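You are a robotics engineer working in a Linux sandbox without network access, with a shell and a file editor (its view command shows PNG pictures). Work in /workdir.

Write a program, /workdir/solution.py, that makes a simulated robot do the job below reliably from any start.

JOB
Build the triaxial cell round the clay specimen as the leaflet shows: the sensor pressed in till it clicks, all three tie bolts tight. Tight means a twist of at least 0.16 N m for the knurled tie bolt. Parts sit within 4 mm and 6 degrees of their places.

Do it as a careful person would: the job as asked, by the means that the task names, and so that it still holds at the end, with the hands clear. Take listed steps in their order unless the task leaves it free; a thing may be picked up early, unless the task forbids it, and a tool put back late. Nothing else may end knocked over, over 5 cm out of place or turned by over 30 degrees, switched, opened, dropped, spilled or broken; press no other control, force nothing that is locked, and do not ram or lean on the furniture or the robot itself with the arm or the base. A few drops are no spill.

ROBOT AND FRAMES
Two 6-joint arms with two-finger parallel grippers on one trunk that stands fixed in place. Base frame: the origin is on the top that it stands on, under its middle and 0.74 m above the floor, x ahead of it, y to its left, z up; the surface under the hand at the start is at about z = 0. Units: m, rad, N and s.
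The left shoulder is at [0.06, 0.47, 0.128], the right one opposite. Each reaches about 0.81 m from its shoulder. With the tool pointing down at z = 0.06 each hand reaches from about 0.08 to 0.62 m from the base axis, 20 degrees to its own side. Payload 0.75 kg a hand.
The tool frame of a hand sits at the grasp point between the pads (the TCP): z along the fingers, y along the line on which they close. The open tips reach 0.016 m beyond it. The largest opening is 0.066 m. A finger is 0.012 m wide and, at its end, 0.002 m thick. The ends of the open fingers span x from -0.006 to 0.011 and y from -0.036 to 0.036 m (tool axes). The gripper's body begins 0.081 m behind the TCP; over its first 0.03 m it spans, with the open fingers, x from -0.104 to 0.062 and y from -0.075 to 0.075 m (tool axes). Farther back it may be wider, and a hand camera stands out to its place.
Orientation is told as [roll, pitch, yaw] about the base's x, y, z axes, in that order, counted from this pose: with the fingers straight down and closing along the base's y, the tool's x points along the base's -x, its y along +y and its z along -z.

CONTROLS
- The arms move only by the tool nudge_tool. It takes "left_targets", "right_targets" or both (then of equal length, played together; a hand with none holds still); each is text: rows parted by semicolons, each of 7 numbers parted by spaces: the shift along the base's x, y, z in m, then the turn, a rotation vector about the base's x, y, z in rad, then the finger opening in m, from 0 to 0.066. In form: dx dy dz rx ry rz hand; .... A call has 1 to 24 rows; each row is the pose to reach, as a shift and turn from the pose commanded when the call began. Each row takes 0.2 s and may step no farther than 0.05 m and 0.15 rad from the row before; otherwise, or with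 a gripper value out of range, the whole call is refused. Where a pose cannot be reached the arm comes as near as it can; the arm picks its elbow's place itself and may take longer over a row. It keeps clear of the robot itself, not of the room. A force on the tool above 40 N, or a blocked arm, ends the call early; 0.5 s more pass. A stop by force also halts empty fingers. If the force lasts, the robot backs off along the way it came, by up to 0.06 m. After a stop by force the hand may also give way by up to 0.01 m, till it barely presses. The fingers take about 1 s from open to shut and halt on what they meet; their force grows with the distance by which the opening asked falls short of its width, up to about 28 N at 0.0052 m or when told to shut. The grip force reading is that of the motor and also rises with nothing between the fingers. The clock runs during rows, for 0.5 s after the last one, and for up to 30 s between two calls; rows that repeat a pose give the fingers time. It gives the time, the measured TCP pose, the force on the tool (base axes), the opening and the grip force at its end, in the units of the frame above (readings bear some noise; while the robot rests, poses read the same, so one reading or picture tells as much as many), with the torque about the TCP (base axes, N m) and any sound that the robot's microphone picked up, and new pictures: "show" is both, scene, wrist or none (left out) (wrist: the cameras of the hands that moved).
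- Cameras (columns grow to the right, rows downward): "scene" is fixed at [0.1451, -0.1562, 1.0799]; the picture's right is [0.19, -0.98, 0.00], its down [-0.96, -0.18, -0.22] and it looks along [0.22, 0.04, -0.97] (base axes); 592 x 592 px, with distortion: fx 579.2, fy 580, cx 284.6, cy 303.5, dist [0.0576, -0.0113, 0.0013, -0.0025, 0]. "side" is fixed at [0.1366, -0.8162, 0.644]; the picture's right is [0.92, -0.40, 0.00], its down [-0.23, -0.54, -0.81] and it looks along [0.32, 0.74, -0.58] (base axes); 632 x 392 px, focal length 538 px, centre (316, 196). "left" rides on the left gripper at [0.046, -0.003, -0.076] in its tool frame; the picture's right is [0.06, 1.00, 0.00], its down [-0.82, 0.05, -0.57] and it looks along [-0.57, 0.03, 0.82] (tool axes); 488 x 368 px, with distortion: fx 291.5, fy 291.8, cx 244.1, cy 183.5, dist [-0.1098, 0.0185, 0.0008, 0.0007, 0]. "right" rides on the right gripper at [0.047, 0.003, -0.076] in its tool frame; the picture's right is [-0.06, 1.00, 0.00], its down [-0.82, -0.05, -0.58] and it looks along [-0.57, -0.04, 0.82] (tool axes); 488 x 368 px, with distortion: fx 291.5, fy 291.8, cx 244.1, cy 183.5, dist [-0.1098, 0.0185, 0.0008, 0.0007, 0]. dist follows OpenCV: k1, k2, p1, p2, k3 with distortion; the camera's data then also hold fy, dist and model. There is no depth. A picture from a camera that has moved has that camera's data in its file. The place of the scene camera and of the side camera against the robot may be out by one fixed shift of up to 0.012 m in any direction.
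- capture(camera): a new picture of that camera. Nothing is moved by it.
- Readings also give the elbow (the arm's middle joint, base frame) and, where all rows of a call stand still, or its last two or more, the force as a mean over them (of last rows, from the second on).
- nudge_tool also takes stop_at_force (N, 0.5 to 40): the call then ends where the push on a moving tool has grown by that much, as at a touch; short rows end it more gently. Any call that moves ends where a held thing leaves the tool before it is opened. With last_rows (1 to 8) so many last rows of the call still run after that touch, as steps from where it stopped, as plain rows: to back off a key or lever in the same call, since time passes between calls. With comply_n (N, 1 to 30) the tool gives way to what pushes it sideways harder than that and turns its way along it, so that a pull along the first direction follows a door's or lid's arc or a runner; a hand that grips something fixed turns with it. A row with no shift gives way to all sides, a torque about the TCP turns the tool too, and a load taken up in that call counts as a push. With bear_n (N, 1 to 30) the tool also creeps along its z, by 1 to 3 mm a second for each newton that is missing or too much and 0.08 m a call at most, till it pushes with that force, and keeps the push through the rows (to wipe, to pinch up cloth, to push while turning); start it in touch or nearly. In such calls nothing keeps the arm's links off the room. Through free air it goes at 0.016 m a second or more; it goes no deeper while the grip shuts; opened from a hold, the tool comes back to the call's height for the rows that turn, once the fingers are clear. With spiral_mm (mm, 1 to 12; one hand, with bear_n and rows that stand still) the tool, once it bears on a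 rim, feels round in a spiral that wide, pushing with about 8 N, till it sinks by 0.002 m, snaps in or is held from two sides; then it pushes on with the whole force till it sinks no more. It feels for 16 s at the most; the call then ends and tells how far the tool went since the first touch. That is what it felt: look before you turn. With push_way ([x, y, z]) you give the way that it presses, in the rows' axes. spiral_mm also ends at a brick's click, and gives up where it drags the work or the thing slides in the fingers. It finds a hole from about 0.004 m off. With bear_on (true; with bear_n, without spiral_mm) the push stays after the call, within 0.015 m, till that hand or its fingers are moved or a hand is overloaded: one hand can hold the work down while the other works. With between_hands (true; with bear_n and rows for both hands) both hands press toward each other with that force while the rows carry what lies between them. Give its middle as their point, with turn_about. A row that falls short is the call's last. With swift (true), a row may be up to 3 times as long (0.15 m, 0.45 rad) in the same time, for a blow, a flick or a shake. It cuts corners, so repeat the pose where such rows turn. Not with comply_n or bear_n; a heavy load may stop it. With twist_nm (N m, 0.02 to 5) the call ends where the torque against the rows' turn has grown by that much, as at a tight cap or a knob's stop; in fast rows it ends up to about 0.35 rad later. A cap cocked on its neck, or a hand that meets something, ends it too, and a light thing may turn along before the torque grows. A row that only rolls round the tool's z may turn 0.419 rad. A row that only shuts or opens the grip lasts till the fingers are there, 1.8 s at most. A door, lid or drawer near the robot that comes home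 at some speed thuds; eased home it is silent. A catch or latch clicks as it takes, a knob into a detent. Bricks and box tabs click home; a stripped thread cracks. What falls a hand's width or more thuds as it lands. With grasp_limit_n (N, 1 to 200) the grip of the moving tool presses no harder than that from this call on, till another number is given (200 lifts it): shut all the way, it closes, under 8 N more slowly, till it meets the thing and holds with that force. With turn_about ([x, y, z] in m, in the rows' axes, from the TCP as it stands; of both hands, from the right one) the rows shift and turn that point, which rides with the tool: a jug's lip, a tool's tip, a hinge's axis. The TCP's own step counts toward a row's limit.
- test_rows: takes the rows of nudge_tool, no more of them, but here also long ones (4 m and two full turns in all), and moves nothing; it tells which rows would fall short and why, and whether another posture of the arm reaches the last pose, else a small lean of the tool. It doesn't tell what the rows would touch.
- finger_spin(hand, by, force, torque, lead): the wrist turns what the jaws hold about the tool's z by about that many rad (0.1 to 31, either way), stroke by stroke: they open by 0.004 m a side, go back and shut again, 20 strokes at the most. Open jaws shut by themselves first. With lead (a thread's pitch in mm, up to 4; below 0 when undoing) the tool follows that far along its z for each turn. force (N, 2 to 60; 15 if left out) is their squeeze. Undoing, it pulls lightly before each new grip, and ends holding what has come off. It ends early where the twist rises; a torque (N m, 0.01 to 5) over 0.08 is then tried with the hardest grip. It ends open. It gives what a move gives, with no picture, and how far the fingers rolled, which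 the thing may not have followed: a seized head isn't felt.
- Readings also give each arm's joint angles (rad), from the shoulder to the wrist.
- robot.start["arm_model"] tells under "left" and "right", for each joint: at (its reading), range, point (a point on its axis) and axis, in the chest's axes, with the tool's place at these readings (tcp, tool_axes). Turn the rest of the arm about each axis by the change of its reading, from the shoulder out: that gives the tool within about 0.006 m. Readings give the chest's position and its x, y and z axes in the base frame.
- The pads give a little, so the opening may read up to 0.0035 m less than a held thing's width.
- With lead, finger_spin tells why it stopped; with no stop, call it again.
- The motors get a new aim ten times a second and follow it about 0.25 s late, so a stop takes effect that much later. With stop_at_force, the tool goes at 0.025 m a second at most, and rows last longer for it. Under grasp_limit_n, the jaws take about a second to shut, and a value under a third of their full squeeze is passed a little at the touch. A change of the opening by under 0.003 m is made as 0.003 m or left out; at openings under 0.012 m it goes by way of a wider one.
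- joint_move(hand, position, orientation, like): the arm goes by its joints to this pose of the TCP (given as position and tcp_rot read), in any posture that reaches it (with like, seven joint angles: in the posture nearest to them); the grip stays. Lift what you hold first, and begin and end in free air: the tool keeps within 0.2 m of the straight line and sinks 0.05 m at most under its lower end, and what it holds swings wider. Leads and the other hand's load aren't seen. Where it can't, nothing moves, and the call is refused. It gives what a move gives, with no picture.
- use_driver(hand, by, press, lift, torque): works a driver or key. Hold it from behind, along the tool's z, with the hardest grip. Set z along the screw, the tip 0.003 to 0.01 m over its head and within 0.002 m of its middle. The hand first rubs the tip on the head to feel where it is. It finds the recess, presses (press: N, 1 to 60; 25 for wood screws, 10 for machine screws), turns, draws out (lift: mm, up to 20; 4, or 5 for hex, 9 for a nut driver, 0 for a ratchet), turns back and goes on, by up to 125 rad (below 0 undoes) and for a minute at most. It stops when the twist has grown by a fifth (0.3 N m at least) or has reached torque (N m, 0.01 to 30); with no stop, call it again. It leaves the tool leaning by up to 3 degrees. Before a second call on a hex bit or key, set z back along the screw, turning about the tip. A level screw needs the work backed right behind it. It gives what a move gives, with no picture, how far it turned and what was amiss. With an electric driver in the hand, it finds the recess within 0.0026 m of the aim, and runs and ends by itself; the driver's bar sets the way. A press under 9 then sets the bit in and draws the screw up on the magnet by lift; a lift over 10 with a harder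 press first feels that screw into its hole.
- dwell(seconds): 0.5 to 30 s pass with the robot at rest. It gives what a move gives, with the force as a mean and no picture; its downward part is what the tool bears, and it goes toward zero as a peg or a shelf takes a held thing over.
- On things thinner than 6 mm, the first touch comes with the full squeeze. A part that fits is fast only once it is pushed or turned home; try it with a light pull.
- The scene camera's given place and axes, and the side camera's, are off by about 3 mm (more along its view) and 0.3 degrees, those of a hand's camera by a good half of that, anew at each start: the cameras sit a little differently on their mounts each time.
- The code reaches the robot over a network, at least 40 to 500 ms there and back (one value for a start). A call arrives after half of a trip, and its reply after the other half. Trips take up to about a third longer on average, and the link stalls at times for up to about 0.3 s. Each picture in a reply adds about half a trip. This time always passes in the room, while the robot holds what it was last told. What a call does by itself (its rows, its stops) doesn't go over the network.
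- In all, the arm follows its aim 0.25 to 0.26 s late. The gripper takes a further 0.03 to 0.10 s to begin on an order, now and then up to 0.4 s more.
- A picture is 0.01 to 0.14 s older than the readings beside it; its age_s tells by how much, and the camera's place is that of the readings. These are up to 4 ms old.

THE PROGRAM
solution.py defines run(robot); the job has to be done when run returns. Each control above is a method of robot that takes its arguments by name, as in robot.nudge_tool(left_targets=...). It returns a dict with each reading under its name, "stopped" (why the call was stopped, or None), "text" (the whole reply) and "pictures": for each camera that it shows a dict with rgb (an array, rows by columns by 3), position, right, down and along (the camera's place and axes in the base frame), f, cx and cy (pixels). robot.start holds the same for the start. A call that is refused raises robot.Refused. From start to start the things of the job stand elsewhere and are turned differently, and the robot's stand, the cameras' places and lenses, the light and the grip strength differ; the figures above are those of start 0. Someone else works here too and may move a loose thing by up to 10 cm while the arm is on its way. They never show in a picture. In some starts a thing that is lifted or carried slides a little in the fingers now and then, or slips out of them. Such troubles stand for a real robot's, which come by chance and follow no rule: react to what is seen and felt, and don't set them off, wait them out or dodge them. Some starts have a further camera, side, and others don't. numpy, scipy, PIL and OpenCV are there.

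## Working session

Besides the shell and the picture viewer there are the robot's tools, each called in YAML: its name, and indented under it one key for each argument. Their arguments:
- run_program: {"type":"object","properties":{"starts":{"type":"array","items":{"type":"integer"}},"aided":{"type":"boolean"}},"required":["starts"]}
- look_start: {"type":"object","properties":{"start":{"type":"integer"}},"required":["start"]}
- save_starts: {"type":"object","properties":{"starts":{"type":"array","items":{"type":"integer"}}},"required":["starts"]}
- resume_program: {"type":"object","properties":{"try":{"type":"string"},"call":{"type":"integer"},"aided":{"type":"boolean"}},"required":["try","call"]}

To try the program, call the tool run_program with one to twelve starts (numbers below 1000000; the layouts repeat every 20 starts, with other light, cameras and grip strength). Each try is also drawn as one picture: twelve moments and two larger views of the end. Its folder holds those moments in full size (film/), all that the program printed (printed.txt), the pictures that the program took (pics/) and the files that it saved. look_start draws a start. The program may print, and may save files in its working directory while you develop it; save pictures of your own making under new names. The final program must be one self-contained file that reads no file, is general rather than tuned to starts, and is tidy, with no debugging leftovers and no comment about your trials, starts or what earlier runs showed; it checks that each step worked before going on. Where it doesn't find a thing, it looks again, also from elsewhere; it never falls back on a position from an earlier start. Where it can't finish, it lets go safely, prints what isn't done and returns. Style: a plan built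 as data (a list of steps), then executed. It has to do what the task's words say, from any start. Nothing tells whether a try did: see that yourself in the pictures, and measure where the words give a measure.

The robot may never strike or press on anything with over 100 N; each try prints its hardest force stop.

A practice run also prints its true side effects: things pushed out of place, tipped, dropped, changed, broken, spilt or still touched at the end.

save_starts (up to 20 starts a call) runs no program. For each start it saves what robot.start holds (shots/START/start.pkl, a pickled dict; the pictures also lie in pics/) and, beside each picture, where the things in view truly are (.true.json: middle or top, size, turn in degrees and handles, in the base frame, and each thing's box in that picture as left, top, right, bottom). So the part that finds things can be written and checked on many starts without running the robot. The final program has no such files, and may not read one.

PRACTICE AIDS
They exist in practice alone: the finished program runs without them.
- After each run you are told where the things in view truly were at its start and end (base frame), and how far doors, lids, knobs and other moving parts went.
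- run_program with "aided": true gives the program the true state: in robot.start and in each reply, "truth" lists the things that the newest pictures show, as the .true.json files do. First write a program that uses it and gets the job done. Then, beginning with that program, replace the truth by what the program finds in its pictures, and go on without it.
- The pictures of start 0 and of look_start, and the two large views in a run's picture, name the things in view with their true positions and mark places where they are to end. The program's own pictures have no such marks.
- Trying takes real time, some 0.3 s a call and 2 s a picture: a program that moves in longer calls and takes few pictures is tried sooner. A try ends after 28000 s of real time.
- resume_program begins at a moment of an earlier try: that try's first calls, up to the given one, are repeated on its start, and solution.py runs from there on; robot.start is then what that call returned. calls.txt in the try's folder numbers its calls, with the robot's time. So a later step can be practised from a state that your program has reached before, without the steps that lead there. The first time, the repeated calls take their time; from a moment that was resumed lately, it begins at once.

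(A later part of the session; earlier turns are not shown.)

```bash
cd /workdir && cat src/e_*.py src/f_*.py
```

```text
# ---------------------------------------------------------------- following and finding the parts

TABLE_LOW, TABLE_HIGH = np.array([-0.06, -0.62]), np.array([0.78, 0.58])
SCENERY = ('rack', 'leaflet')
LEEWAY = spread(1.0, 8)


def table_grid(step, low=TABLE_LOW, high=TABLE_HIGH):
    x, y = np.meshgrid(*(np.arange(first, last, step) for first, last in zip(low, high)))
    return np.c_[x.ravel(), y.ravel(), np.zeros(x.size)]


def lying_frame(shape):
    """A turned part at rest on its side, with its axis along x."""
    ends = np.array([(height, part.radius) for part in shape.drums for height in (part.low, part.high)])
    middle = (ends[:, 0].min() + ends[:, 0].max()) / 2
    slopes = np.linspace(-0.12, 0.12, 49)[:, None]
    heights = (ends[:, 1] * np.cos(slopes) - (ends[:, 0] - middle) * np.sin(slopes)).max(1)
    return rigid(turn(Y, np.pi / 2 - slopes[heights.argmin(), 0]), heights.min() * Z) @ shift(-middle * Z)


def resting_frames(shape, lying):
    """The ways in which a shape may rest, each with its first spot over the origin."""
    rest = lying_frame(shape) if lying else np.eye(4)
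    rest = shift(-carry(rest, shape.spots[0].point)[0] * (X + Y)) @ rest
    sector = 2 * np.pi / (1 if lying else shape.symmetry or 360)
    return rigid(turn(Z, np.arange(0, sector - 1e-3, np.radians(10 if lying else 4)))) @ rest


def resting_spread(pose, millimetres, milliradians, tipping=1.0):
    """The doubt in a resting part's pose, in its own axes: along the table and about the vertical, little else."""
    upward = np.abs(pose[2, :3])
    return spread(millimetres * (1 - upward ** 2) + 0.15, milliradians * upward ** 2 + tipping)


class Eyes:
    """Takes pictures and puts what they show into the filter."""

    def __init__(self, world, arms):
        self.world, self.arms = world, arms
        self.table_colour = {}

    def view(self, camera):
        world, view = self.world, View(camera, self.arms.picture(camera))
        view.angles = world.angles.get(camera)
        inward = inv(world.camera(camera))
        for hand in HANDS:
            links = robot_links(hand, world.tool(hand), world.opening[hand], np.arange(16, -72, -4))
            for centres, radii in links[:2] if hand == camera else links:
                view.block_out(carry(inward, centres), radii, 6 if hand == camera else 3)
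        grid = table_grid(0.012, (0.05, -0.55), (0.55, 0.45))
        rays = carry(inward, grid)
        rays = rays[view.shows(rays) & (norm(rays, axis=1) < 2.2 * world.camera(camera)[2, 3])]
        rays = rays[~self.screens(view).hide(rays, np.zeros(3), 8 * MM)]
        if len(rays) > 40:
            self.table_colour[camera] = np.median(view.at(view.colours, view.project(rays)), axis=0)
        view.table = self.table_colour.setdefault(camera, np.median(view.colours, axis=(0, 1)))
        return view

    def screens(self, view, but=None):
        inward = inv(self.world.camera(view.camera))
        return Solids([(FIXTURES, inward)] + [(shape, inward @ self.world.pose(name))
                                              for name, shape in self.world.shape.items() if name != but])

    def take_in(self, view, name, fit):
        def miss_and_slope():
            frame, slope = self.world.seen_from(view.camera, name)
            return log6(inv(frame) @ fit.frame), slope
        self.world.update(miss_and_slope, fit.weight, fit.pull)

    def track(self, view, name, leeway=LEEWAY):
        """Refines a part from a picture. Says True if it is there, False if it is not, None if it cannot be seen."""
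        world = self.world
        guess, slope = world.seen_from(view.camera, name)
        if not view.resolves(guess[:3, 3]):
            return None
        cov = slope @ world.cov @ slope.T
        fit = Fitter(view, world.shape[name], self.screens(view, name)).fit(guess, cov + np.diag(leeway ** 2))
        if fit is None:
            return None
        if fit.support < 0.5 or fit.colour < 0.15:
            return False
        pull = fit.weight @ log6(inv(guess) @ fit.frame) + fit.pull
        weight = fit.weight + np.diag(leeway ** -2) / 100
        if pull @ np.linalg.solve(weight + weight @ cov @ weight, pull) > 30:
            if fit.support < 0.62 or fit.count < 30:
                return False
            if name == 'base' and view.camera in HANDS:
                world.loosen((view.camera, 'slack'), 2 * SLACK)
            else:
                world.loosen(name, np.abs(log6(inv(guess) @ fit.frame)))
        self.take_in(view, name, fit)
        return True

    def look(self, camera):
        """A picture, and for each known part whether it was seen in its place."""
        view = self.view(camera)
        view.seen = {name: self.track(view, name) for name in SHAPES if name in self.world.shape and name not in SCENERY}
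        return view

    def free_cells(self, name, cells):
        """Those places on the table or the rack's plate where a loose part could rest."""
        world = self.world
        if 'leaflet' in world.shape and name != 'leaflet':
            x, y, _ = carry(inv(world.pose('leaflet')), cells).T
            cells = cells[(y < -0.005) | (np.abs(x) > 0.215 + 0.2 * y)]
        if 'rack' in world.shape:
            on_rack = Solids([(RACK, world.pose('rack'))]).distance(cells + 4 * MM * Z) < 6 * MM
            cells = np.vstack([cells, cells[on_rack] + RACK_TOP * MM * Z])
        others = Solids([(FIXTURES, np.eye(4))] + [(shape, world.pose(other)) for other, shape in world.shape.items()
                                                   if other != name and not world.holder[other]])
        return cells[others.distance(cells + 12 * MM * Z, 0.02) > 6 * MM]

    def likely_poses(self, view, name, lying, near=None, most=15):
        """The resting poses at which the spots of a part best have their colours."""
        shape, inward = SHAPES[name], inv(self.world.camera(view.camera))
        rests, step = resting_frames(shape, lying), 3 * MM * (3 if name == 'leaflet' else 1)
        offsets = carry(rests, np.array([spot.point for spot in shape.spots]))
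        cells = self.free_cells(name, table_grid(step) if near is None else table_grid(step, near[:2] - 0.14, near[:2] + 0.14))
        points = carry(inward, cells + offsets[0, 0])
        first = view.likeness(shape.spots[0].colour, view.project(points)) * view.shows(points) * view.resolves(points)
        cell, rest = np.flatnonzero(first > 0.25), np.arange(len(rests))
        cell, rest = np.repeat(cell, len(rest)), np.tile(rest, len(cell))
        lost = 1 - first[cell]
        for k, spot in enumerate(shape.spots[1:], 1):
            points = carry(inward, cells[cell] + offsets[rest, k])
            lost = lost + np.where(view.shows(points), 1 - view.likeness(spot.colour, view.project(points)), 0.5)
            keep = lost < 0.55 * k + 1
            cell, rest, lost = cell[keep], rest[keep], lost[keep]
        poses = []
        while len(cell) and len(poses) < most:
            best = lost.argmin()
            poses.append((1 - lost[best] / len(shape.spots), shift(cells[cell[best]]) @ rests[rest[best]]))
            keep = norm(cells[cell] - cells[cell[best]], axis=1) > 4 * step
            cell, rest, lost = cell[keep], rest[keep], lost[keep]
        return poses

    def recall(self, views):
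        """Goes through pictures, setting the arm back in the filter to where it was for each."""
        now = dict(self.world.angles)
        for view in views:
            if view.camera in HANDS:
                self.world.note_angles(view.camera, view.angles)
            yield view
        for hand in HANDS:
            self.world.note_angles(hand, now[hand])

    def evidence(self, view, name, pose):
        """How much a picture speaks for a part resting about there, or against it; and the pose that fits."""
        eye = self.world.camera(view.camera)
        doubt = resting_spread(pose, 9 if name == 'leaflet' else 3, 50) + spread(3 * eye[2, 3], 3)
        fit = Fitter(view, SHAPES[name], self.screens(view, name)).fit(inv(eye) @ pose, np.diag(doubt ** 2))
        if fit is None or not view.resolves(fit.frame[:3, 3]):
            return 0, pose
        foot = carry(eye @ fit.frame @ inv(pose), pose[:3, 3])[0]
        foot = eye[:3, 3] + (foot - eye[:3, 3]) * (pose[2, 3] - eye[2, 3]) / (foot[2] - eye[2, 3])
        return (fit.support * np.sqrt(fit.colour) - 0.45) * min(1, fit.count / 25), rigid(pose[:3, :3], foot)

    def find(self, name, views, ways, near=None):
        """Looks for a part, upright or lying as the ways allow, and enters it anew if the pictures agree on a place."""
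        candidates, poses = [], []
        for view in self.recall(views):
            for lying in ways:
                for likeness, pose in self.likely_poses(view, name, lying, near):
                    evidence, pose = self.evidence(view, name, pose)
                    candidates.append((likeness * (evidence + 0.45), pose))
        for _, pose in sorted(candidates, key=lambda candidate: -candidate[0]):
            if len(poses) < 12 and all(norm((pose - other)[:3, 3]) > 7 * MM for other in poses):
                poses.append(pose)
        sums = np.sum([[self.evidence(view, name, pose)[0] for pose in poses] for view in self.recall(views)], axis=0)
        self.sums = sums, poses
        if not poses or sums.max() < 0.1:
            return False
        pose = poses[sums.argmax()]
        turning = 100 if SHAPES[name].symmetry or lean(pose) > 1 else 0
        self.world.add(name, SHAPES[name], pose, resting_spread(pose, 12 if len(views) == 1 else 4, turning))
        return any([self.track(view, name) for view in self.recall(views)]) or self.world.forget(name)


# ---------------------------------------------------------------- choosing poses and ways

BODY_MARGIN, ARM_MARGIN, WAY_MARGIN = 5 * MM, 12 * MM, 20 * MM
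LINE_OF_SIGHT = np.array([0, -0.15, 1]) / np.hypot(0.15, 1)
GRASP_TILTS, GRASP_SPINS = np.radians(np.arange(-82.5, 83, 7.5)), np.radians(np.arange(0, 360, 10))
PAD, TIP_GAP, STAND_OFF, LIFT = 10 * MM, 1.5 * MM, 70 * MM, 50 * MM
Choice = namedtuple('Choice', 'cost hand grasp turn')


def approach_opening(shape):
    return min(shape.grip.width + 22 * MM, WIDE_OPEN)


def release_opening(shape):
    return min(shape.grip.width + 14 * MM, WIDE_OPEN)


def joint_length(steps):
    """About how far, in metres, the hand goes in these steps of the joints."""
    return norm(steps * [0.45, 0.45, 0.35, 0.17, 0.2, 0.13], axis=-1)


class Planner:
    """Tells which poses an arm can take, and finds ways between them."""

    def __init__(self, world):
        self.world = world

    def ease(self, hand, tools):
        """How far, in rad, the nearest joint is from its end."""
        angles = self.world.angles_for(hand, tools)
        return np.minimum(angles - JOINT_LOW, JOINT_HIGH - angles).min(-1)

    def balls(self, hand, tools=None):
        """An arm and its load as centres and radii, where it is or at these tool frames."""
        world, load = self.world, self.world.held(hand)
        tools = world.tool(hand)[None] if tools is None else tools
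        links = robot_links(hand, tools, world.opening[hand])
        if load:
            points = carry(tools @ world.value[load], skin(world.shape[load]))
            links.append((points, np.zeros(points.shape[1])))
        return (np.vstack([centres.reshape(-1, 3) for centres, _ in links]),
                np.concatenate([np.tile(radii, len(tools)) for _, radii in links]))

    def clearance(self, hand, tools, opening, ignore=(), other_arm=None, table=True):
        """For each tool frame, the room that the arm and its load have; the bulkier links are asked for more."""
        world, load = self.world, self.world.held(hand)
        solids = Solids([(FIXTURES, np.eye(4))] + [(shape, world.pose(name)) for name, shape in world.shape.items()
                                                   if name not in ignore and not world.holder[name]])
        links = robot_links(hand, tools, opening)
        margins = [0, 0] + [BODY_MARGIN] * len(HAND_BALLS) + [ARM_MARGIN] * 2
        if load and load not in ignore:
            links.append((carry(tools @ world.value[load], skin(world.shape[load])), 0))
            margins.append(0)
        room = np.full(tools.shape[:-2], 0.06)
        for (centres, radii), margin in zip(links, margins):
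            distance = solids.distance(centres)
            if table or margin:
                distance = np.minimum(distance, centres[..., 2])
            if other_arm:
                apart = (cdist(centres.reshape(-1, 3), other_arm[0]) - other_arm[1]).min(1)
                distance = np.minimum(distance, apart.reshape(distance.shape) - ARM_MARGIN)
            room = np.minimum(room, (distance - radii).min(-1) - margin)
        return room

    def route(self, hand, goal):
        """The shortest of many ways up, across and down that keeps clear, as the joint angles at its corners."""
        world, other_arm = self.world, self.balls(OTHER[hand])
        ends = np.array([world.tool(hand), goal])

        def room(tools):
            return self.clearance(hand, tools, world.opening[hand], other_arm=other_arm)

        end_room, stops = room(ends) - 1.5 * MM, []
        if end_room[1] < 0:
            raise Trouble(f'the {hand} arm has no room there')
        for end, (angle, radius, height, heading, tilt, roll) in zip(ends, to_polar(hand, ends)):
            tools = from_polar(hand, [(angle, max(radius - pull, 0.2), height + rise, heading, tilt * share, roll * share)
                                      for rise in (0.03, 0.07, 0.12, 0.18, 0.25, 0.32) for pull in (-0.06, 0, 0.07, 0.16, 0.26)
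                                      for share in (1, 0.4)])
            tools = tools[self.ease(hand, tools) > 0.05]
            stops.append(world.angles_for(hand, np.vstack([end[None], tools[room(tools) > WAY_MARGIN]])))
        first, last = stops

        @cache
        def is_clear(start, end):
            angles = np.linspace(start, end, int(joint_length(np.subtract(end, start)) / 0.015) + 2)
            near_ends = end_room[:, None] + 0.2 * joint_length(angles - np.array([[first[0]], [last[0]]]))
            return (room(world.tools_at(hand, angles)) >= np.minimum(near_ends.min(0), WAY_MARGIN)).all()

        lengths = joint_length(first - first[0])[:, None] + joint_length(first[:, None] - last) + joint_length(last - last[0])
        for index in np.argsort(lengths, axis=None):
            corners = [tuple(angles) for angles in (first[0], first[index // len(last)], last[index % len(last)], last[0])]
            if is_clear(*corners[:2]) and is_clear(*corners[2:]) and is_clear(*corners[1:3]):
                return np.array(corners)
            if is_clear.cache_info().currsize > 500:
                break
        raise Trouble(f'the {hand} arm has no clear way')

    def viewpoints(self, hand, target, distances, lowest=0.0):
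        """Tool frames in reach from which the hand's camera looks at a point."""
        headings, tilts, distances = (grid.ravel() for grid in np.meshgrid(
            np.radians(np.arange(0, 360, 15)), np.radians(np.arange(-30, 41, 10)), distances))
        eye, axes = self.world.value[hand, 'lens'], attitude(headings, tilts)
        sights = eye[:3, 3] + distances[:, None] * (eye[:3, :3] @ LINE_OF_SIGHT)
        tools = rigid(axes, target - np.einsum('nij,nj->ni', axes, sights))
        radius = norm((tools[:, :3, 3] - SHOULDER[hand])[:, :2], axis=1)
        return tools[(self.ease(hand, tools) > 0.1) & (tools[:, 2, 3] > lowest) & (radius > 0.2)]

    def first_clear(self, hand, tools, costs, other_arm, room=WAY_MARGIN + 5 * MM):
        """The cheapest of these tool frames that has room, or None."""
        order = np.argsort(costs)
        for batch in np.array_split(order, len(order) // 20 + 1):
            clear = self.clearance(hand, tools[batch], WIDE_OPEN, other_arm=other_arm) > room if len(batch) else []
            if np.any(clear):
                return tools[batch[clear][0]]
        return None

    def grasps(self, name, pose):
        """Tool frames in a part's frame, by tilt and by spin about its axis."""
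        grip, upright = self.world.shape[name].grip, lean(pose) < 0.5
        tilts, spins = np.meshgrid(GRASP_TILTS, GRASP_SPINS + (0 if upright else bearing(pose[2])), indexing='ij')
        lowest = grip.floor + TIP_GAP + 6.2 * MM * (np.cos(tilts) + np.abs(np.sin(tilts)))
        heights = np.maximum(grip.height, lowest if upright else grip.height + 0 * tilts)
        return rigid(attitude(spins, tilts), heights[..., None] * Z) @ shift(-PAD * Z)

    def bother(self, hand, name, tools, offsets, opening):
        """What speaks against gripping a part with these tool frames, backing off from there and moving by the offsets."""
        stages = np.array([tools, tools @ shift(-0.035 * Z), tools @ shift(-STAND_OFF * Z)] + [shift(way) @ tools for way in offsets])
        ease = self.ease(hand, stages).min(0)
        cost = np.full(ease.shape, np.inf)
        able = (ease > 0.02) & (np.abs(tools[..., 2, 1]) < 0.12) & (tools[..., 2, 2] < -0.2)
        if able.any():
            room = self.clearance(hand, stages[:, able], opening, ignore=[name], table=False).min(0)
            polars = to_polar(hand, tools[able])
            cost[able] = np.where(room > 2 * MM, 0, np.inf) + 3 * np.exp(-room / 0.007) + 2 * np.exp(-ease[able] / 0.08) \
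                + polars[:, 4] ** 2 + 0.03 * polars[:, 3] ** 2
        return cost

    def arcs(self, hand, name, pose):
        """For each grasp of an upright part, through how many rad the hand can turn it clockwise."""
        tools = pose @ self.grasps(name, pose)
        able = (self.ease(hand, tools) > 0.06) & (tools[..., 2, 2] < -0.5)
        if able.any():
            able[able] = self.clearance(hand, tools[able], release_opening(self.world.shape[name]), [name], table=False) > 2.5 * MM
        reached = np.cumprod([np.roll(able, k, axis=1) for k in range(len(GRASP_SPINS))], axis=0)
        return GRASP_SPINS[1] * reached[1:].sum(0)

    def choose(self, name, pose, seat, approach, turning=False, hands=HANDS):
        """The best way to take a part from a pose to its seat, or to the same seat turned as its symmetry allows."""
        shape, grasps = self.world.shape[name], self.grasps(name, pose)
        turns = (GRASP_SPINS - GRASP_SPINS[:, None])
        allowed = np.abs(wrap(turns, 2 * np.pi / (1 if lean(seat) > 0.5 else shape.symmetry or 36))) < 0.01
        choices = []
        for hand in hands:
            taking = self.bother(hand, name, pose @ grasps, [LIFT * Z], approach_opening(shape))
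            placing = self.bother(hand, name, seat @ grasps, approach, release_opening(shape))
            if turning:
                placing += 3 / (self.arcs(hand, name, seat) + 0.01)
            cost = np.where(allowed, taking[:, :, None] + placing[:, None, :], np.inf)
            tilt, first, last = np.unravel_index(cost.argmin(), cost.shape)
            choices.append(Choice(cost.min(), hand, grasps[tilt, first], turns[first, last]))
        return min(choices, key=lambda choice: choice.cost)
```

```bash
cd /workdir && cat src/g_*.py
```

```text
# ---------------------------------------------------------------- driving the arms

COMPLIANCE = np.array([6.4, 6.4, 2.9, 20, 15, 66]) / 1000
SAG_PER_TORQUE = np.array([0, 2.95, 1.4, 9.5, 7.0, 0]) / 1000
FRICTION_BAND = np.array([2.2, 8.5, 8.0, 2.6, 3.2, 2.8]) / 1000
BAND_PER_TORQUE = np.array([0, 1.35, 0, 0, 0, 0]) / 1000
AIM_SCATTER = np.array([1.5, 1.8, 2.5, 2.5, 2.7, 3.2]) / 1000
ROW_SHIFT, ROW_TURN, ROWS_PER_CALL = 0.048, 0.145, 24


def weight_torques(angles):
    """What the arm's own weight asks of each joint."""
    tool, motions = forward(angles)
    elbow = turn(Z, angles[0]) @ turn(Y, angles[1]) @ UPPER_ARM
    wrist, hand = carry(tool, np.array([-HAND_LENGTH * Z, [-0.01, 0, -0.115]]))
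    torques = np.zeros(6)
    for centre, weight, joints in ((0.6 * elbow, 7.85, 2), ((elbow + wrist) / 2, 8.34, 4), (hand, 9.81, 6)):
        torques[:joints] -= weight * (motions[:3] - skew(centre) @ motions[3:])[2, :joints]
    return torques


def tool_read_at(hand, angles):
    return shift(SHOULDER[hand]) @ forward(angles)[0]


def gap(first, second):
    """How far apart two frames lie, and by how much they are turned."""
    step = log6(inv(first) @ second)
    return norm(step[:3]), norm(step[3:])


def eased(count):
    """Shares of a way, one for each row, that start and end gently."""
    share = np.arange(1, count + 1) / count
    return share - 0.7 * np.sin(2 * np.pi * share) / (2 * np.pi)


class Arms:
    """Moves the arms to true poses, making up for the joints' friction, sag and reading errors."""

    def __init__(self, robot, world):
        self.robot, self.world, self.reply = robot, world, robot.start
        self.command = {hand: read_tool(robot.start, hand) for hand in HANDS}
        self.jaws = dict.fromkeys(HANDS, WIDE_OPEN)
        self.trim = {hand: np.zeros(6) for hand in HANDS}
        self.adrift = set(HANDS)

    def take_in(self, reply):
        self.reply = reply
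        for hand in HANDS:
            self.world.note_angles(hand, read_angles(reply, hand, [read_tool(reply, hand)]))
            self.world.opening[hand] = reply[f'{hand}_opening']
        return reply

    def picture(self, camera):
        picture = self.robot.capture(camera=camera)['pictures'][camera]
        if camera in HANDS:
            tools = [read_tool(self.reply, camera), read_camera(picture) @ inv(self.world.lens_as_read[camera])]
            self.world.note_angles(camera, read_angles(self.reply, camera, tools))
        return picture

    def anchor(self, hand):
        """Tells an arm in free air to stay where it is, so that its command is known again."""
        angles = self.world.angles[hand]
        self.command[hand] = frame = tool_read_at(hand, angles - SAG_PER_TORQUE * weight_torques(angles))
        self.take_in(self.robot.joint_move(
            hand=hand, position=list(frame[:3, 3]), like=list(self.reply[f'{hand}_joint angles']),
            orientation=list(Rotation.from_matrix(frame[:3, :3] @ FINGERS_DOWN).as_euler('xyz'))))
        self.trim[hand] = np.zeros(6)
        self.adrift.discard(hand)

    def lose_track(self, hand):
        """The robot has set the command to a pose that it measured, which is known only roughly."""
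        self.command[hand] = tool_read_at(hand, self.world.angles[hand])
        self.adrift.add(hand)

    def send(self, hand, frames, **options):
        """Plays commanded frames as rows; says why they were cut short, if they were."""
        for first in range(0, len(frames), ROWS_PER_CALL):
            chunk, origin = frames[first:first + ROWS_PER_CALL], self.command[hand]
            rows = [np.r_[frame[:3, 3] - origin[:3, 3], log6(frame @ inv(origin))[3:], self.jaws[hand]] for frame in chunk]
            text = ';'.join(' '.join(f'{number:.6f}' for number in row) for row in rows)
            reply = self.take_in(self.robot.nudge_tool(**{f'{hand}_targets': text}, **options))
            if reply['stopped'] or 'out of reach' in reply['text']:
                self.lose_track(hand)
                return reply['stopped'] or 'out of reach'
            self.command[hand] = chunk[-1]
        return None

    def play(self, hand, aims, **options):
        """Plays commanded joint angles, with rows put in where a step would be too long."""
        frames = [self.command[hand]]
        for aim in np.clip(aims, JOINT_LOW - 0.12, JOINT_HIGH + 0.015):
            last, frame = frames[-1], tool_read_at(hand, aim)
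            count = int(np.max(np.divide(gap(last, frame), (ROW_SHIFT, ROW_TURN)))) + 1
            frames += [last @ exp6(log6(inv(last) @ frame) * (k + 1) / count) for k in range(count)]
        return self.send(hand, frames[1:], **options)

    def follow(self, hand, tools, **options):
        """Takes the tool through true frames, one for each row."""
        return self.drive(hand, self.world.angles_for(hand, np.array(tools)), **options)

    def drive(self, hand, readings, free=True, **options):
        """Takes the joints through readings, one for each row. In free air it learns from what is left over."""
        path = np.vstack([self.world.angles[hand], readings])
        steps = np.diff(path, axis=0)
        way = np.clip(steps / 0.0005, -1, 1) * (np.ptp(path, axis=0) > 0.0012)
        torques = np.array([weight_torques(angles) for angles in path])
        rest = path - SAG_PER_TORQUE * torques + self.trim[hand]
        push = way * (FRICTION_BAND + BAND_PER_TORQUE * np.abs(torques[1:]))
        aims = [rest[0] + push[0]] if len(steps) > 1 else []
        stopped = self.play(hand, aims + list(rest[1:] + push) + [rest[-1] + push[-1]] * 2 + [rest[-1]], **options)
        if free and not stopped:
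            left_over = np.clip(path[-1] - self.world.angles[hand], -0.015, 0.015) * np.abs(way[-1])
            self.trim[hand] += np.where(np.abs(left_over) > 2.2 * AIM_SCATTER, 0.6, 0.25) * left_over
        return stopped

    def line(self, hand, goal, step=0.012, **options):
        """Goes to a frame in a straight line, by about that much in each row."""
        start = self.world.tool(hand)
        way = log6(inv(start) @ goal)
        count = int(max(norm(way[:3]) / step, norm(way[3:]) / 0.07)) + 1
        return self.follow(hand, [start @ exp6(way * share) for share in eased(count)], **options)

    def travel(self, hand, corners, step=0.035):
        """Goes along a route."""
        if hand in self.adrift:
            self.anchor(hand)
        marks = np.r_[0, np.cumsum(joint_length(np.diff(corners, axis=0)) + 1e-9)]
        along = marks[-1] * eased(int(marks[-1] / step) + 2)
        return self.drive(hand, np.transpose([np.interp(along, marks, joint) for joint in corners.T]))

    def settle(self, hand, goal, within, points=PAD * Z, tries=3):
        """Corrects the arm in free air till points that ride with the tool are where the goal puts them."""
        for _ in range(tries):
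            if norm(carry(self.world.tool(hand), points) - carry(goal, points), axis=-1).max() > within:
                self.line(hand, goal, step=0.006)

    def push(self, hand, force, point):
        """Leans the joints so that the tool bears with a force on a point that it touches, and eases off again."""
        angles = self.world.angles[hand]
        weights = weight_torques(angles)
        rest = angles - SAG_PER_TORQUE * weights + self.trim[hand]
        give = COMPLIANCE * (forward(angles)[1].T @ np.r_[force, np.cross(point - SHOULDER[hand], force)])
        give += np.clip(give / 0.01, -1, 1) * (FRICTION_BAND + BAND_PER_TORQUE * np.abs(weights))
        return self.play(hand, [rest + share * give for share in (0.2, 0.4, 0.6, 0.8, 1, 1, 1, 1, 0.6, 0.3, 0.1)])

    def grip(self, hand, opening, **options):
        self.jaws[hand] = opening
        return self.send(hand, [self.command[hand]] * 2, **options)
```

```bash
cd /workdir && cat src/h_*.py
```

```text
# ---------------------------------------------------------------- the job

Step = namedtuple('Step', 'part on seat approach work')      # the seat and the way to it are given in the frame of what it is on


def step(part, on, seat, approach, work):
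    return Step(part, on, shift(np.array(seat) * MM), np.array(approach) * MM, work)


def plan():
    """The steps of the leaflet. An approach lists the offsets from the seat through which the part comes in."""
    stack = [step(part, 'base', height * Z, [14 * Z, 4 * Z], 'stand')
             for part, height in (('stone 1', PEDESTAL_TOP), ('clay', 50), ('stone 2', 120), ('cap', 128))]
    bolts = [step(f'bolt {k + 1}', 'base', insert - 2 * Z, [out * level(bearing(insert)) + 8 * Z for out in (24, 17, 8, 0)], 'screw')
             for k, insert in enumerate(INSERTS)]
    return [step('sensor', 'base', PORT + 18 * Z, [26 * Z, 16 * Z], 'press'), *stack,
            step('tube', 'base', GASKET_TOP * Z, [134 * Z, 60 * Z, 12 * Z], 'stand'),
            step('head', 'base', 150 * Z, [20 * Z, 10 * Z], 'stand'), *bolts,
            step('ram', 'head', -6 * Z, [56 * Z, 46 * Z], 'stand')]


# Where each hand looks at first: the point (mirrored for the right hand), the heading and the tilt in degrees.
SWEEP = [('base', 0, 10), ('base', 50, -10), ('base', -50, 0), ((0.48, 0.12), 0, 0), ((0.52, 0.38), 20, 0),
         ((0.28, 0.42), 80, -15), ((0.16, 0.24), -70, -15), ((0.15, 0.05), -20, -10)]
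FAINT = ('tube', 'ram')
SURVEY_HEIGHT = 0.23


class Job:
    def __init__(self, robot):
        self.world = World(robot.start)
        self.arms, self.planner = Arms(robot, self.world), Planner(self.world)
        self.eyes, self.active = Eyes(self.world, self.arms), None

    # ---- getting about

    def park(self, hand):
        side = np.sign(SHOULDER[hand][1])
        self.arms.travel(hand, self.planner.route(hand, from_polar(hand, [0.6 * side, 0.24, 0.3, 0, 0, 0])))

    def go(self, hand, goal):
        """Goes to a frame by a clear way; the other arm leaves if there is none."""
        try:
            corners = self.planner.route(hand, goal)
        except Trouble:
            self.park(OTHER[hand])
            corners = self.planner.route(hand, goal)
        stopped = self.arms.travel(hand, corners)
        if stopped:
            raise Trouble(f'the {hand} arm was stopped on its way: {stopped}')

    def make_room(self, hand, tools):
        """Sends the other arm away if this one would come near it at these frames."""
        (centres, radii), (others, sizes) = self.planner.balls(hand, tools), self.planner.balls(OTHER[hand])
        if (cdist(centres, others) - radii[:, None] - sizes).min() < ARM_MARGIN + WAY_MARGIN:
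            self.park(OTHER[hand])

    # ---- finding the parts

    def look_at(self, hand, target, heading, tilt, distances=(0.3, 0.36, 0.42)):
        """A picture of a point from high up, as nearly with that heading and tilt as can be; None if out of reach."""
        tools = self.planner.viewpoints(hand, target, distances, SURVEY_HEIGHT)
        _, _, height, headings, tilts, _ = to_polar(hand, tools).T
        costs = np.abs(headings - np.radians(heading)) + 2 * np.abs(tilts - np.radians(tilt)) + 4 * height
        goal = self.planner.first_clear(hand, tools, costs, None)
        if goal is not None:
            self.go(hand, goal)
            return self.eyes.look(hand)

    def find(self, name, views, ways, near=None):
        """Finds a part in pictures; with the rack come the bolts that stand in it."""
        if self.eyes.find(name, views, ways, near) and name == 'rack':
            for k, socket in enumerate(BOLT_SOCKETS):
                pose = self.world.pose('rack') @ shift(np.r_[socket, RACK_TOP] * MM)
                self.world.add(f'bolt {k + 1}', BOLT, pose, spread([4, 4, 0.3], [5, 5, 0]))
                for view in self.eyes.recall(views):
                    self.eyes.track(view, f'bolt {k + 1}')

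    def search(self, name, views, ways, near=None):
        """Looks for a part from one place after another, till a close look bears a find out."""
        places = list(table_grid(0.2, (0.13, -0.45), (0.6, 0.4)))
        if near is not None:
            places = [near * (X + Y)] * 2 + sorted(places, key=lambda place: norm(place - near))
        for attempt, place in enumerate(places):
            if name not in self.world.shape:
                self.find(name, views, ways, near if attempt < 4 else None)
            found = name in self.world.shape
            place = carry(self.world.pose(name), SHAPES[name].spots[0].point)[0] if found else place
            hand = min(HANDS, key=lambda hand: norm(place - SHOULDER[hand]))
            view = self.look_at(hand, place, (0, 60, -60)[attempt % 3], -10, (0.24, 0.3, 0.36))
            if view:
                views.append(view)
                if found and self.eyes.evidence(view, name, self.world.pose(name))[0] > 0.05:
                    return
            self.world.forget(name)
        raise Trouble(f'the {name} is nowhere to be seen')

    def survey(self):
        """Finds all parts, and learns the errors of both arms from what their cameras show."""
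        world = self.world
        for hand in HANDS:
            self.park(hand)
        views = [self.eyes.view('scene')]
        wanted = ['leaflet'] + [name for name in SHAPES if name != 'leaflet' and SHAPES[name] is not BOLT]
        for name in wanted:
            if name not in FAINT:
                self.find(name, views, [name == 'sensor'])
        if 'base' not in world.shape:
            self.search('base', views, [False])
        for hand in HANDS:
            side = np.sign(SHOULDER[hand][1])
            for point, heading, tilt in SWEEP:
                target = world.pose('base')[:3, 3] if point == 'base' else np.array([point[0], side * point[1], 0.02])
                views += filter(None, [self.look_at(hand, target, side * heading, tilt)])
        for name in wanted:
            if name not in world.shape:
                self.find(name, views, [name == 'sensor'])
        for name in wanted[1:]:
            votes = [self.eyes.evidence(view, name, world.pose(name))[0] for view in self.eyes.recall(views) if name in world.shape]
            if sum(votes) < 0.8 and not (name == 'rack' and votes):
                self.search(name, views, [name == 'sensor'])

    def find_again(self, name):
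        """For a part that is not where it was thought to be."""
        near = self.world.pose(name)[:3, 3]
        self.world.forget(name)
        self.search(name, [self.eyes.look('scene')], [False, True] if name.split()[0] in LONG_PARTS else [False], near)

    # ---- taking and letting go

    def check_hold(self, hand, name):
        if abs(self.world.opening[hand] - SHAPES[name].grip.width) > 4 * MM:
            raise Trouble(f'the {name} is not in the hand')

    def see_held(self, hand, name, cameras):
        """Measures how a part sits in the hand, where it may have slid."""
        self.check_hold(hand, name)
        self.world.loosen(name, spread(0.2, [4, 4, 1]))
        for camera in cameras:
            view = self.eyes.look(camera)
            if view.seen[name] is False:
                self.eyes.track(view, name, spread(4, [60, 60, 20]))

    def take(self, name, choice):
        world, arms, hand, grip = self.world, self.arms, choice.hand, SHAPES[name].grip
        above_part = axis_ends(SHAPES[name])[1, 2] - grip.height + 14 * MM

        def backed_off(distance):
            return world.pose(name) @ choice.grasp @ shift(-distance * Z)

        self.make_room(hand, np.array([backed_off(0), backed_off(STAND_OFF), shift(LIFT * Z) @ backed_off(0)]))
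        arms.jaws[hand] = approach_opening(SHAPES[name])
        self.go(hand, backed_off(STAND_OFF))
        self.active, expected = hand, world.pose(name)
        for distance, then in ((STAND_OFF, above_part), (above_part, 0), (0, None)):
            if self.eyes.look(hand).seen[name] is False or gap(expected, world.pose(name))[0] > 12 * MM:
                raise Trouble(f'the {name} is not where it was')
            if distance < STAND_OFF:
                arms.settle(hand, backed_off(distance), 1.4 * MM)
            if then is not None:
                arms.line(hand, backed_off(then), step=0.01)
        arms.grip(hand, 0, grasp_limit_n=grip.squeeze)
        self.check_hold(hand, name)
        world.grasp(name, hand)
        arms.line(hand, shift(LIFT * Z) @ world.tool(hand), free=False)
        self.see_held(hand, name, [hand])

    def let_go(self, hand, name):
        world, arms = self.world, self.arms
        arms.grip(hand, release_opening(SHAPES[name]))
        world.hand_over(name, None)
        world.loosen(name, spread(0.7, [12, 12, 5]))
        arms.line(hand, world.tool(hand) @ shift(-STAND_OFF * Z), step=0.01)
        self.active = None

    # ---- bringing a part to its seat

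    def lend_eye(self, hand, target, tools):
        """Puts the other hand where its camera sees a point from the side, clear of this arm's frames; says if it could."""
        helper, planner = OTHER[hand], self.planner
        busy = planner.balls(hand, np.vstack([tools, self.world.tool(hand)[None]]))
        options = planner.viewpoints(helper, target, (0.15, 0.19, 0.24, 0.3))
        eyes = (options @ self.world.value[helper, 'lens'])[:, :3, 3]
        own = (tools[-1] @ self.world.value[hand, 'lens'])[:3, 3] - target
        sights = eyes - target
        alike = (sights @ own / norm(sights, axis=1) / norm(own)) ** 2
        rays = target + np.linspace(0.2, 1, 9)[:, None, None] * sights
        screened = (cdist(rays.reshape(-1, 3), busy[0]) - busy[1]).min(1).reshape(9, -1).min(0) < 12 * MM
        far_from_now = joint_length(self.world.angles_for(helper, options) - self.world.angles[helper])
        costs = 5 * norm(sights, axis=1) + 1.5 * alike + 2 * screened + 0.7 * far_from_now \
            + 1.5 * np.abs(sights[:, 2] / norm(sights, axis=1) - 0.5)
        goal = planner.first_clear(helper, options, costs, busy)
        try:
            if goal is not None:
                self.arms.jaws[helper] = WIDE_OPEN
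                self.arms.travel(helper, planner.route(helper, goal))
                return True
        except Trouble:
            pass
        self.make_room(hand, tools)
        return False

    def offset(self, name, seat):
        """How far a part's lower end is from where the seat has it."""
        end = axis_ends(SHAPES[name])[0]
        return (carry(self.world.pose(name), end) - carry(seat, end))[0]

    def bring(self, name, hand, seat, approach):
        """Carries a part through the offsets of its approach, correcting by what the cameras show. The seat is a function."""
        world, arms = self.world, self.arms

        def tool_at(way):
            return shift(way) @ seat() @ inv(world.value[name])

        tools = np.array([tool_at(way) for way in [*approach, 0 * Z]])
        cameras = [hand] + [OTHER[hand]] * self.lend_eye(hand, seat()[:3, 3], tools)
        self.go(hand, shift(0.015 * Z) @ tools[0])
        for way in approach:
            self.see_held(hand, name, cameras)
            arms.line(hand, tool_at(way), step=0.008)
            arms.settle(hand, tool_at(way), 1.5 * MM, carry(world.value[name], axis_ends(SHAPES[name])))
        for _ in range(3):
            self.see_held(hand, name, cameras)
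            if norm(self.offset(name, shift(approach[-1]) @ seat())[:2]) < 0.8 * MM:
                break
            arms.settle(hand, tool_at(approach[-1]), 0.8 * MM, carry(world.value[name], axis_ends(SHAPES[name])), tries=2)
        return cameras

    def lower(self, name, hand, seat, cameras, slack=1.2 * MM):
        """Lowers a part till it stands on its seat."""
        world, beyond = self.world, 1.5 * MM
        for _ in range(4):
            self.arms.line(hand, shift(-beyond * Z) @ seat() @ inv(world.value[name]), step=0.005, free=False)
            self.see_held(hand, name, cameras)
            off = self.offset(name, seat())
            if off[2] < slack + 0.3 * beyond and norm(off[:2]) < 2 * MM:
                return
            beyond = min(beyond + max(off[2], 0), 5 * MM)
        raise Trouble(f'the {name} does not go down on its seat')

    def stand(self, name, hand, seat, cameras):
        self.lower(name, hand, seat, cameras)
        self.let_go(hand, name)

    def press(self, name, hand, seat, cameras):
        world, arms = self.world, self.arms
        self.lower(name, hand, seat, cameras, 4 * MM)
        for force in (15, 19, 23):
            arms.push(hand, -force * Z, world.pose(name)[:3, 3])
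            heard = arms.reply['text']
            self.see_held(hand, name, cameras)
            if 'snap' in heard:
                break
        self.let_go(hand, name)

    def stroke(self, hand, name, angle, **options):
        """Takes the hand round a bolt's axis."""
        axis, tool = self.world.pose(name), self.world.tool(hand)
        angles = angle * eased(int(abs(angle) / 0.085) + 2)
        return self.arms.follow(hand, axis @ rigid(turn(Z, angles), 0 * Z) @ inv(axis) @ tool, **options)

    def screw(self, name, hand, seat, cameras):
        world, arms = self.world, self.arms
        for beyond in (0, 2, 4):
            arms.line(hand, shift(-beyond * MM * Z) @ seat() @ inv(world.value[name]), step=0.005, free=False)
            self.see_held(hand, name, cameras)
            self.offset(name, seat())
        raise SystemExit

    def relay(self, name, seat, approach):
        """Puts a part down where, and turned so that, a hand can take it on to its seat."""
        world, planner, pose = self.world, self.planner, self.world.pose(name)
        others = Solids([(FIXTURES, np.eye(4))] + [(shape, world.pose(other)) for other, shape in world.shape.items() if other != name])
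        places = table_grid(0.04, (0.12, -0.4), (0.5, 0.4))
        room = others.distance(places + 0.02 * Z, 0.15)
        reach = np.max([norm(places - SHOULDER[hand] * (X + Y), axis=1) for hand in HANDS], axis=0)
        rest = lying_frame(SHAPES[name]) if lean(pose) > 0.5 else np.eye(4)
        best = None
        for place in places[np.argsort(0.2 * reach - room)[:30:3]]:
            for heading in np.radians(np.arange(0, 360, 45) if lean(pose) > 0.5 else [0]):
                spot = rigid(turn(Z, heading), place) @ rest
                onward = planner.choose(name, spot, seat, approach)
                if onward.cost < np.inf:
                    spot = spot if lean(pose) < 0.5 else spot @ rigid(turn(Z, bearing(spot[2]) - bearing(pose[2])))
                    first = planner.choose(name, pose, spot, [0.02 * Z])
                    if first.cost < np.inf and (best is None or first.cost + onward.cost < best[0]):
                        best = first.cost + onward.cost, first, spot @ rigid(turn(Z, first.turn))
            if best and best[0] < 5:
                break
        if best is None:
            raise Trouble(f'no hand can bring the {name} to its place')
        _, choice, spot = best
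        self.take(name, choice)
        self.make_room(choice.hand, (spot @ choice.grasp)[None])
        self.go(choice.hand, shift(0.025 * Z) @ spot @ inv(world.value[name]))
        self.stand(name, choice.hand, lambda: spot, [choice.hand])
        self.eyes.look(choice.hand)

    def carry_out(self, step):
        for _ in range(4):
            try:
                return self.attempt(step)
            except Trouble as trouble:
                print(f'{step.part}: {trouble}')
                self.recover(step.part)
        raise Trouble(f'the {step.part} could not be put in its place')

    def recover(self, name):
        world, arms, hand = self.world, self.arms, self.active
        if world.holder[name]:
            if abs(world.opening[hand] - SHAPES[name].grip.width) < 4 * MM:
                raise Trouble('still held')
            world.hand_over(name, None)
        if hand:
            arms.grip(hand, approach_opening(SHAPES[name]))
            arms.line(hand, world.tool(hand) @ shift(-0.03 * Z))
            arms.jaws[hand], self.active = WIDE_OPEN, None
        self.find_again(name)

    def seat(self, step):
        """Where a part is to go. A bolt is lined up with its slot in the head plate."""
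        seat = self.world.pose(step.on) @ step.seat
        if step.work == 'screw':
            way = min(carry(inv(seat) @ self.world.pose('head'), SLOTS * MM), key=lambda way: norm(way[:2]))
            seat = seat @ exp6(np.r_[0 * Z, np.cross(Z, way / norm(way))])
        return seat

    def attempt(self, step):
        world, name = self.world, step.part
        approach = step.approach @ world.pose(step.on)[:3, :3].T
        choice = self.planner.choose(name, world.pose(name), self.seat(step), approach, step.work == 'screw')
        if choice.cost == np.inf:
            self.relay(name, self.seat(step), approach)
            choice = self.planner.choose(name, world.pose(name), self.seat(step), approach, step.work == 'screw')

        def seat():
            return self.seat(step) @ rigid(turn(Z, choice.turn))

        self.take(name, choice)
        cameras = self.bring(name, choice.hand, seat, approach)
        getattr(self, step.work)(name, choice.hand, seat, cameras)
        for camera in cameras:
            self.eyes.look(camera)
```

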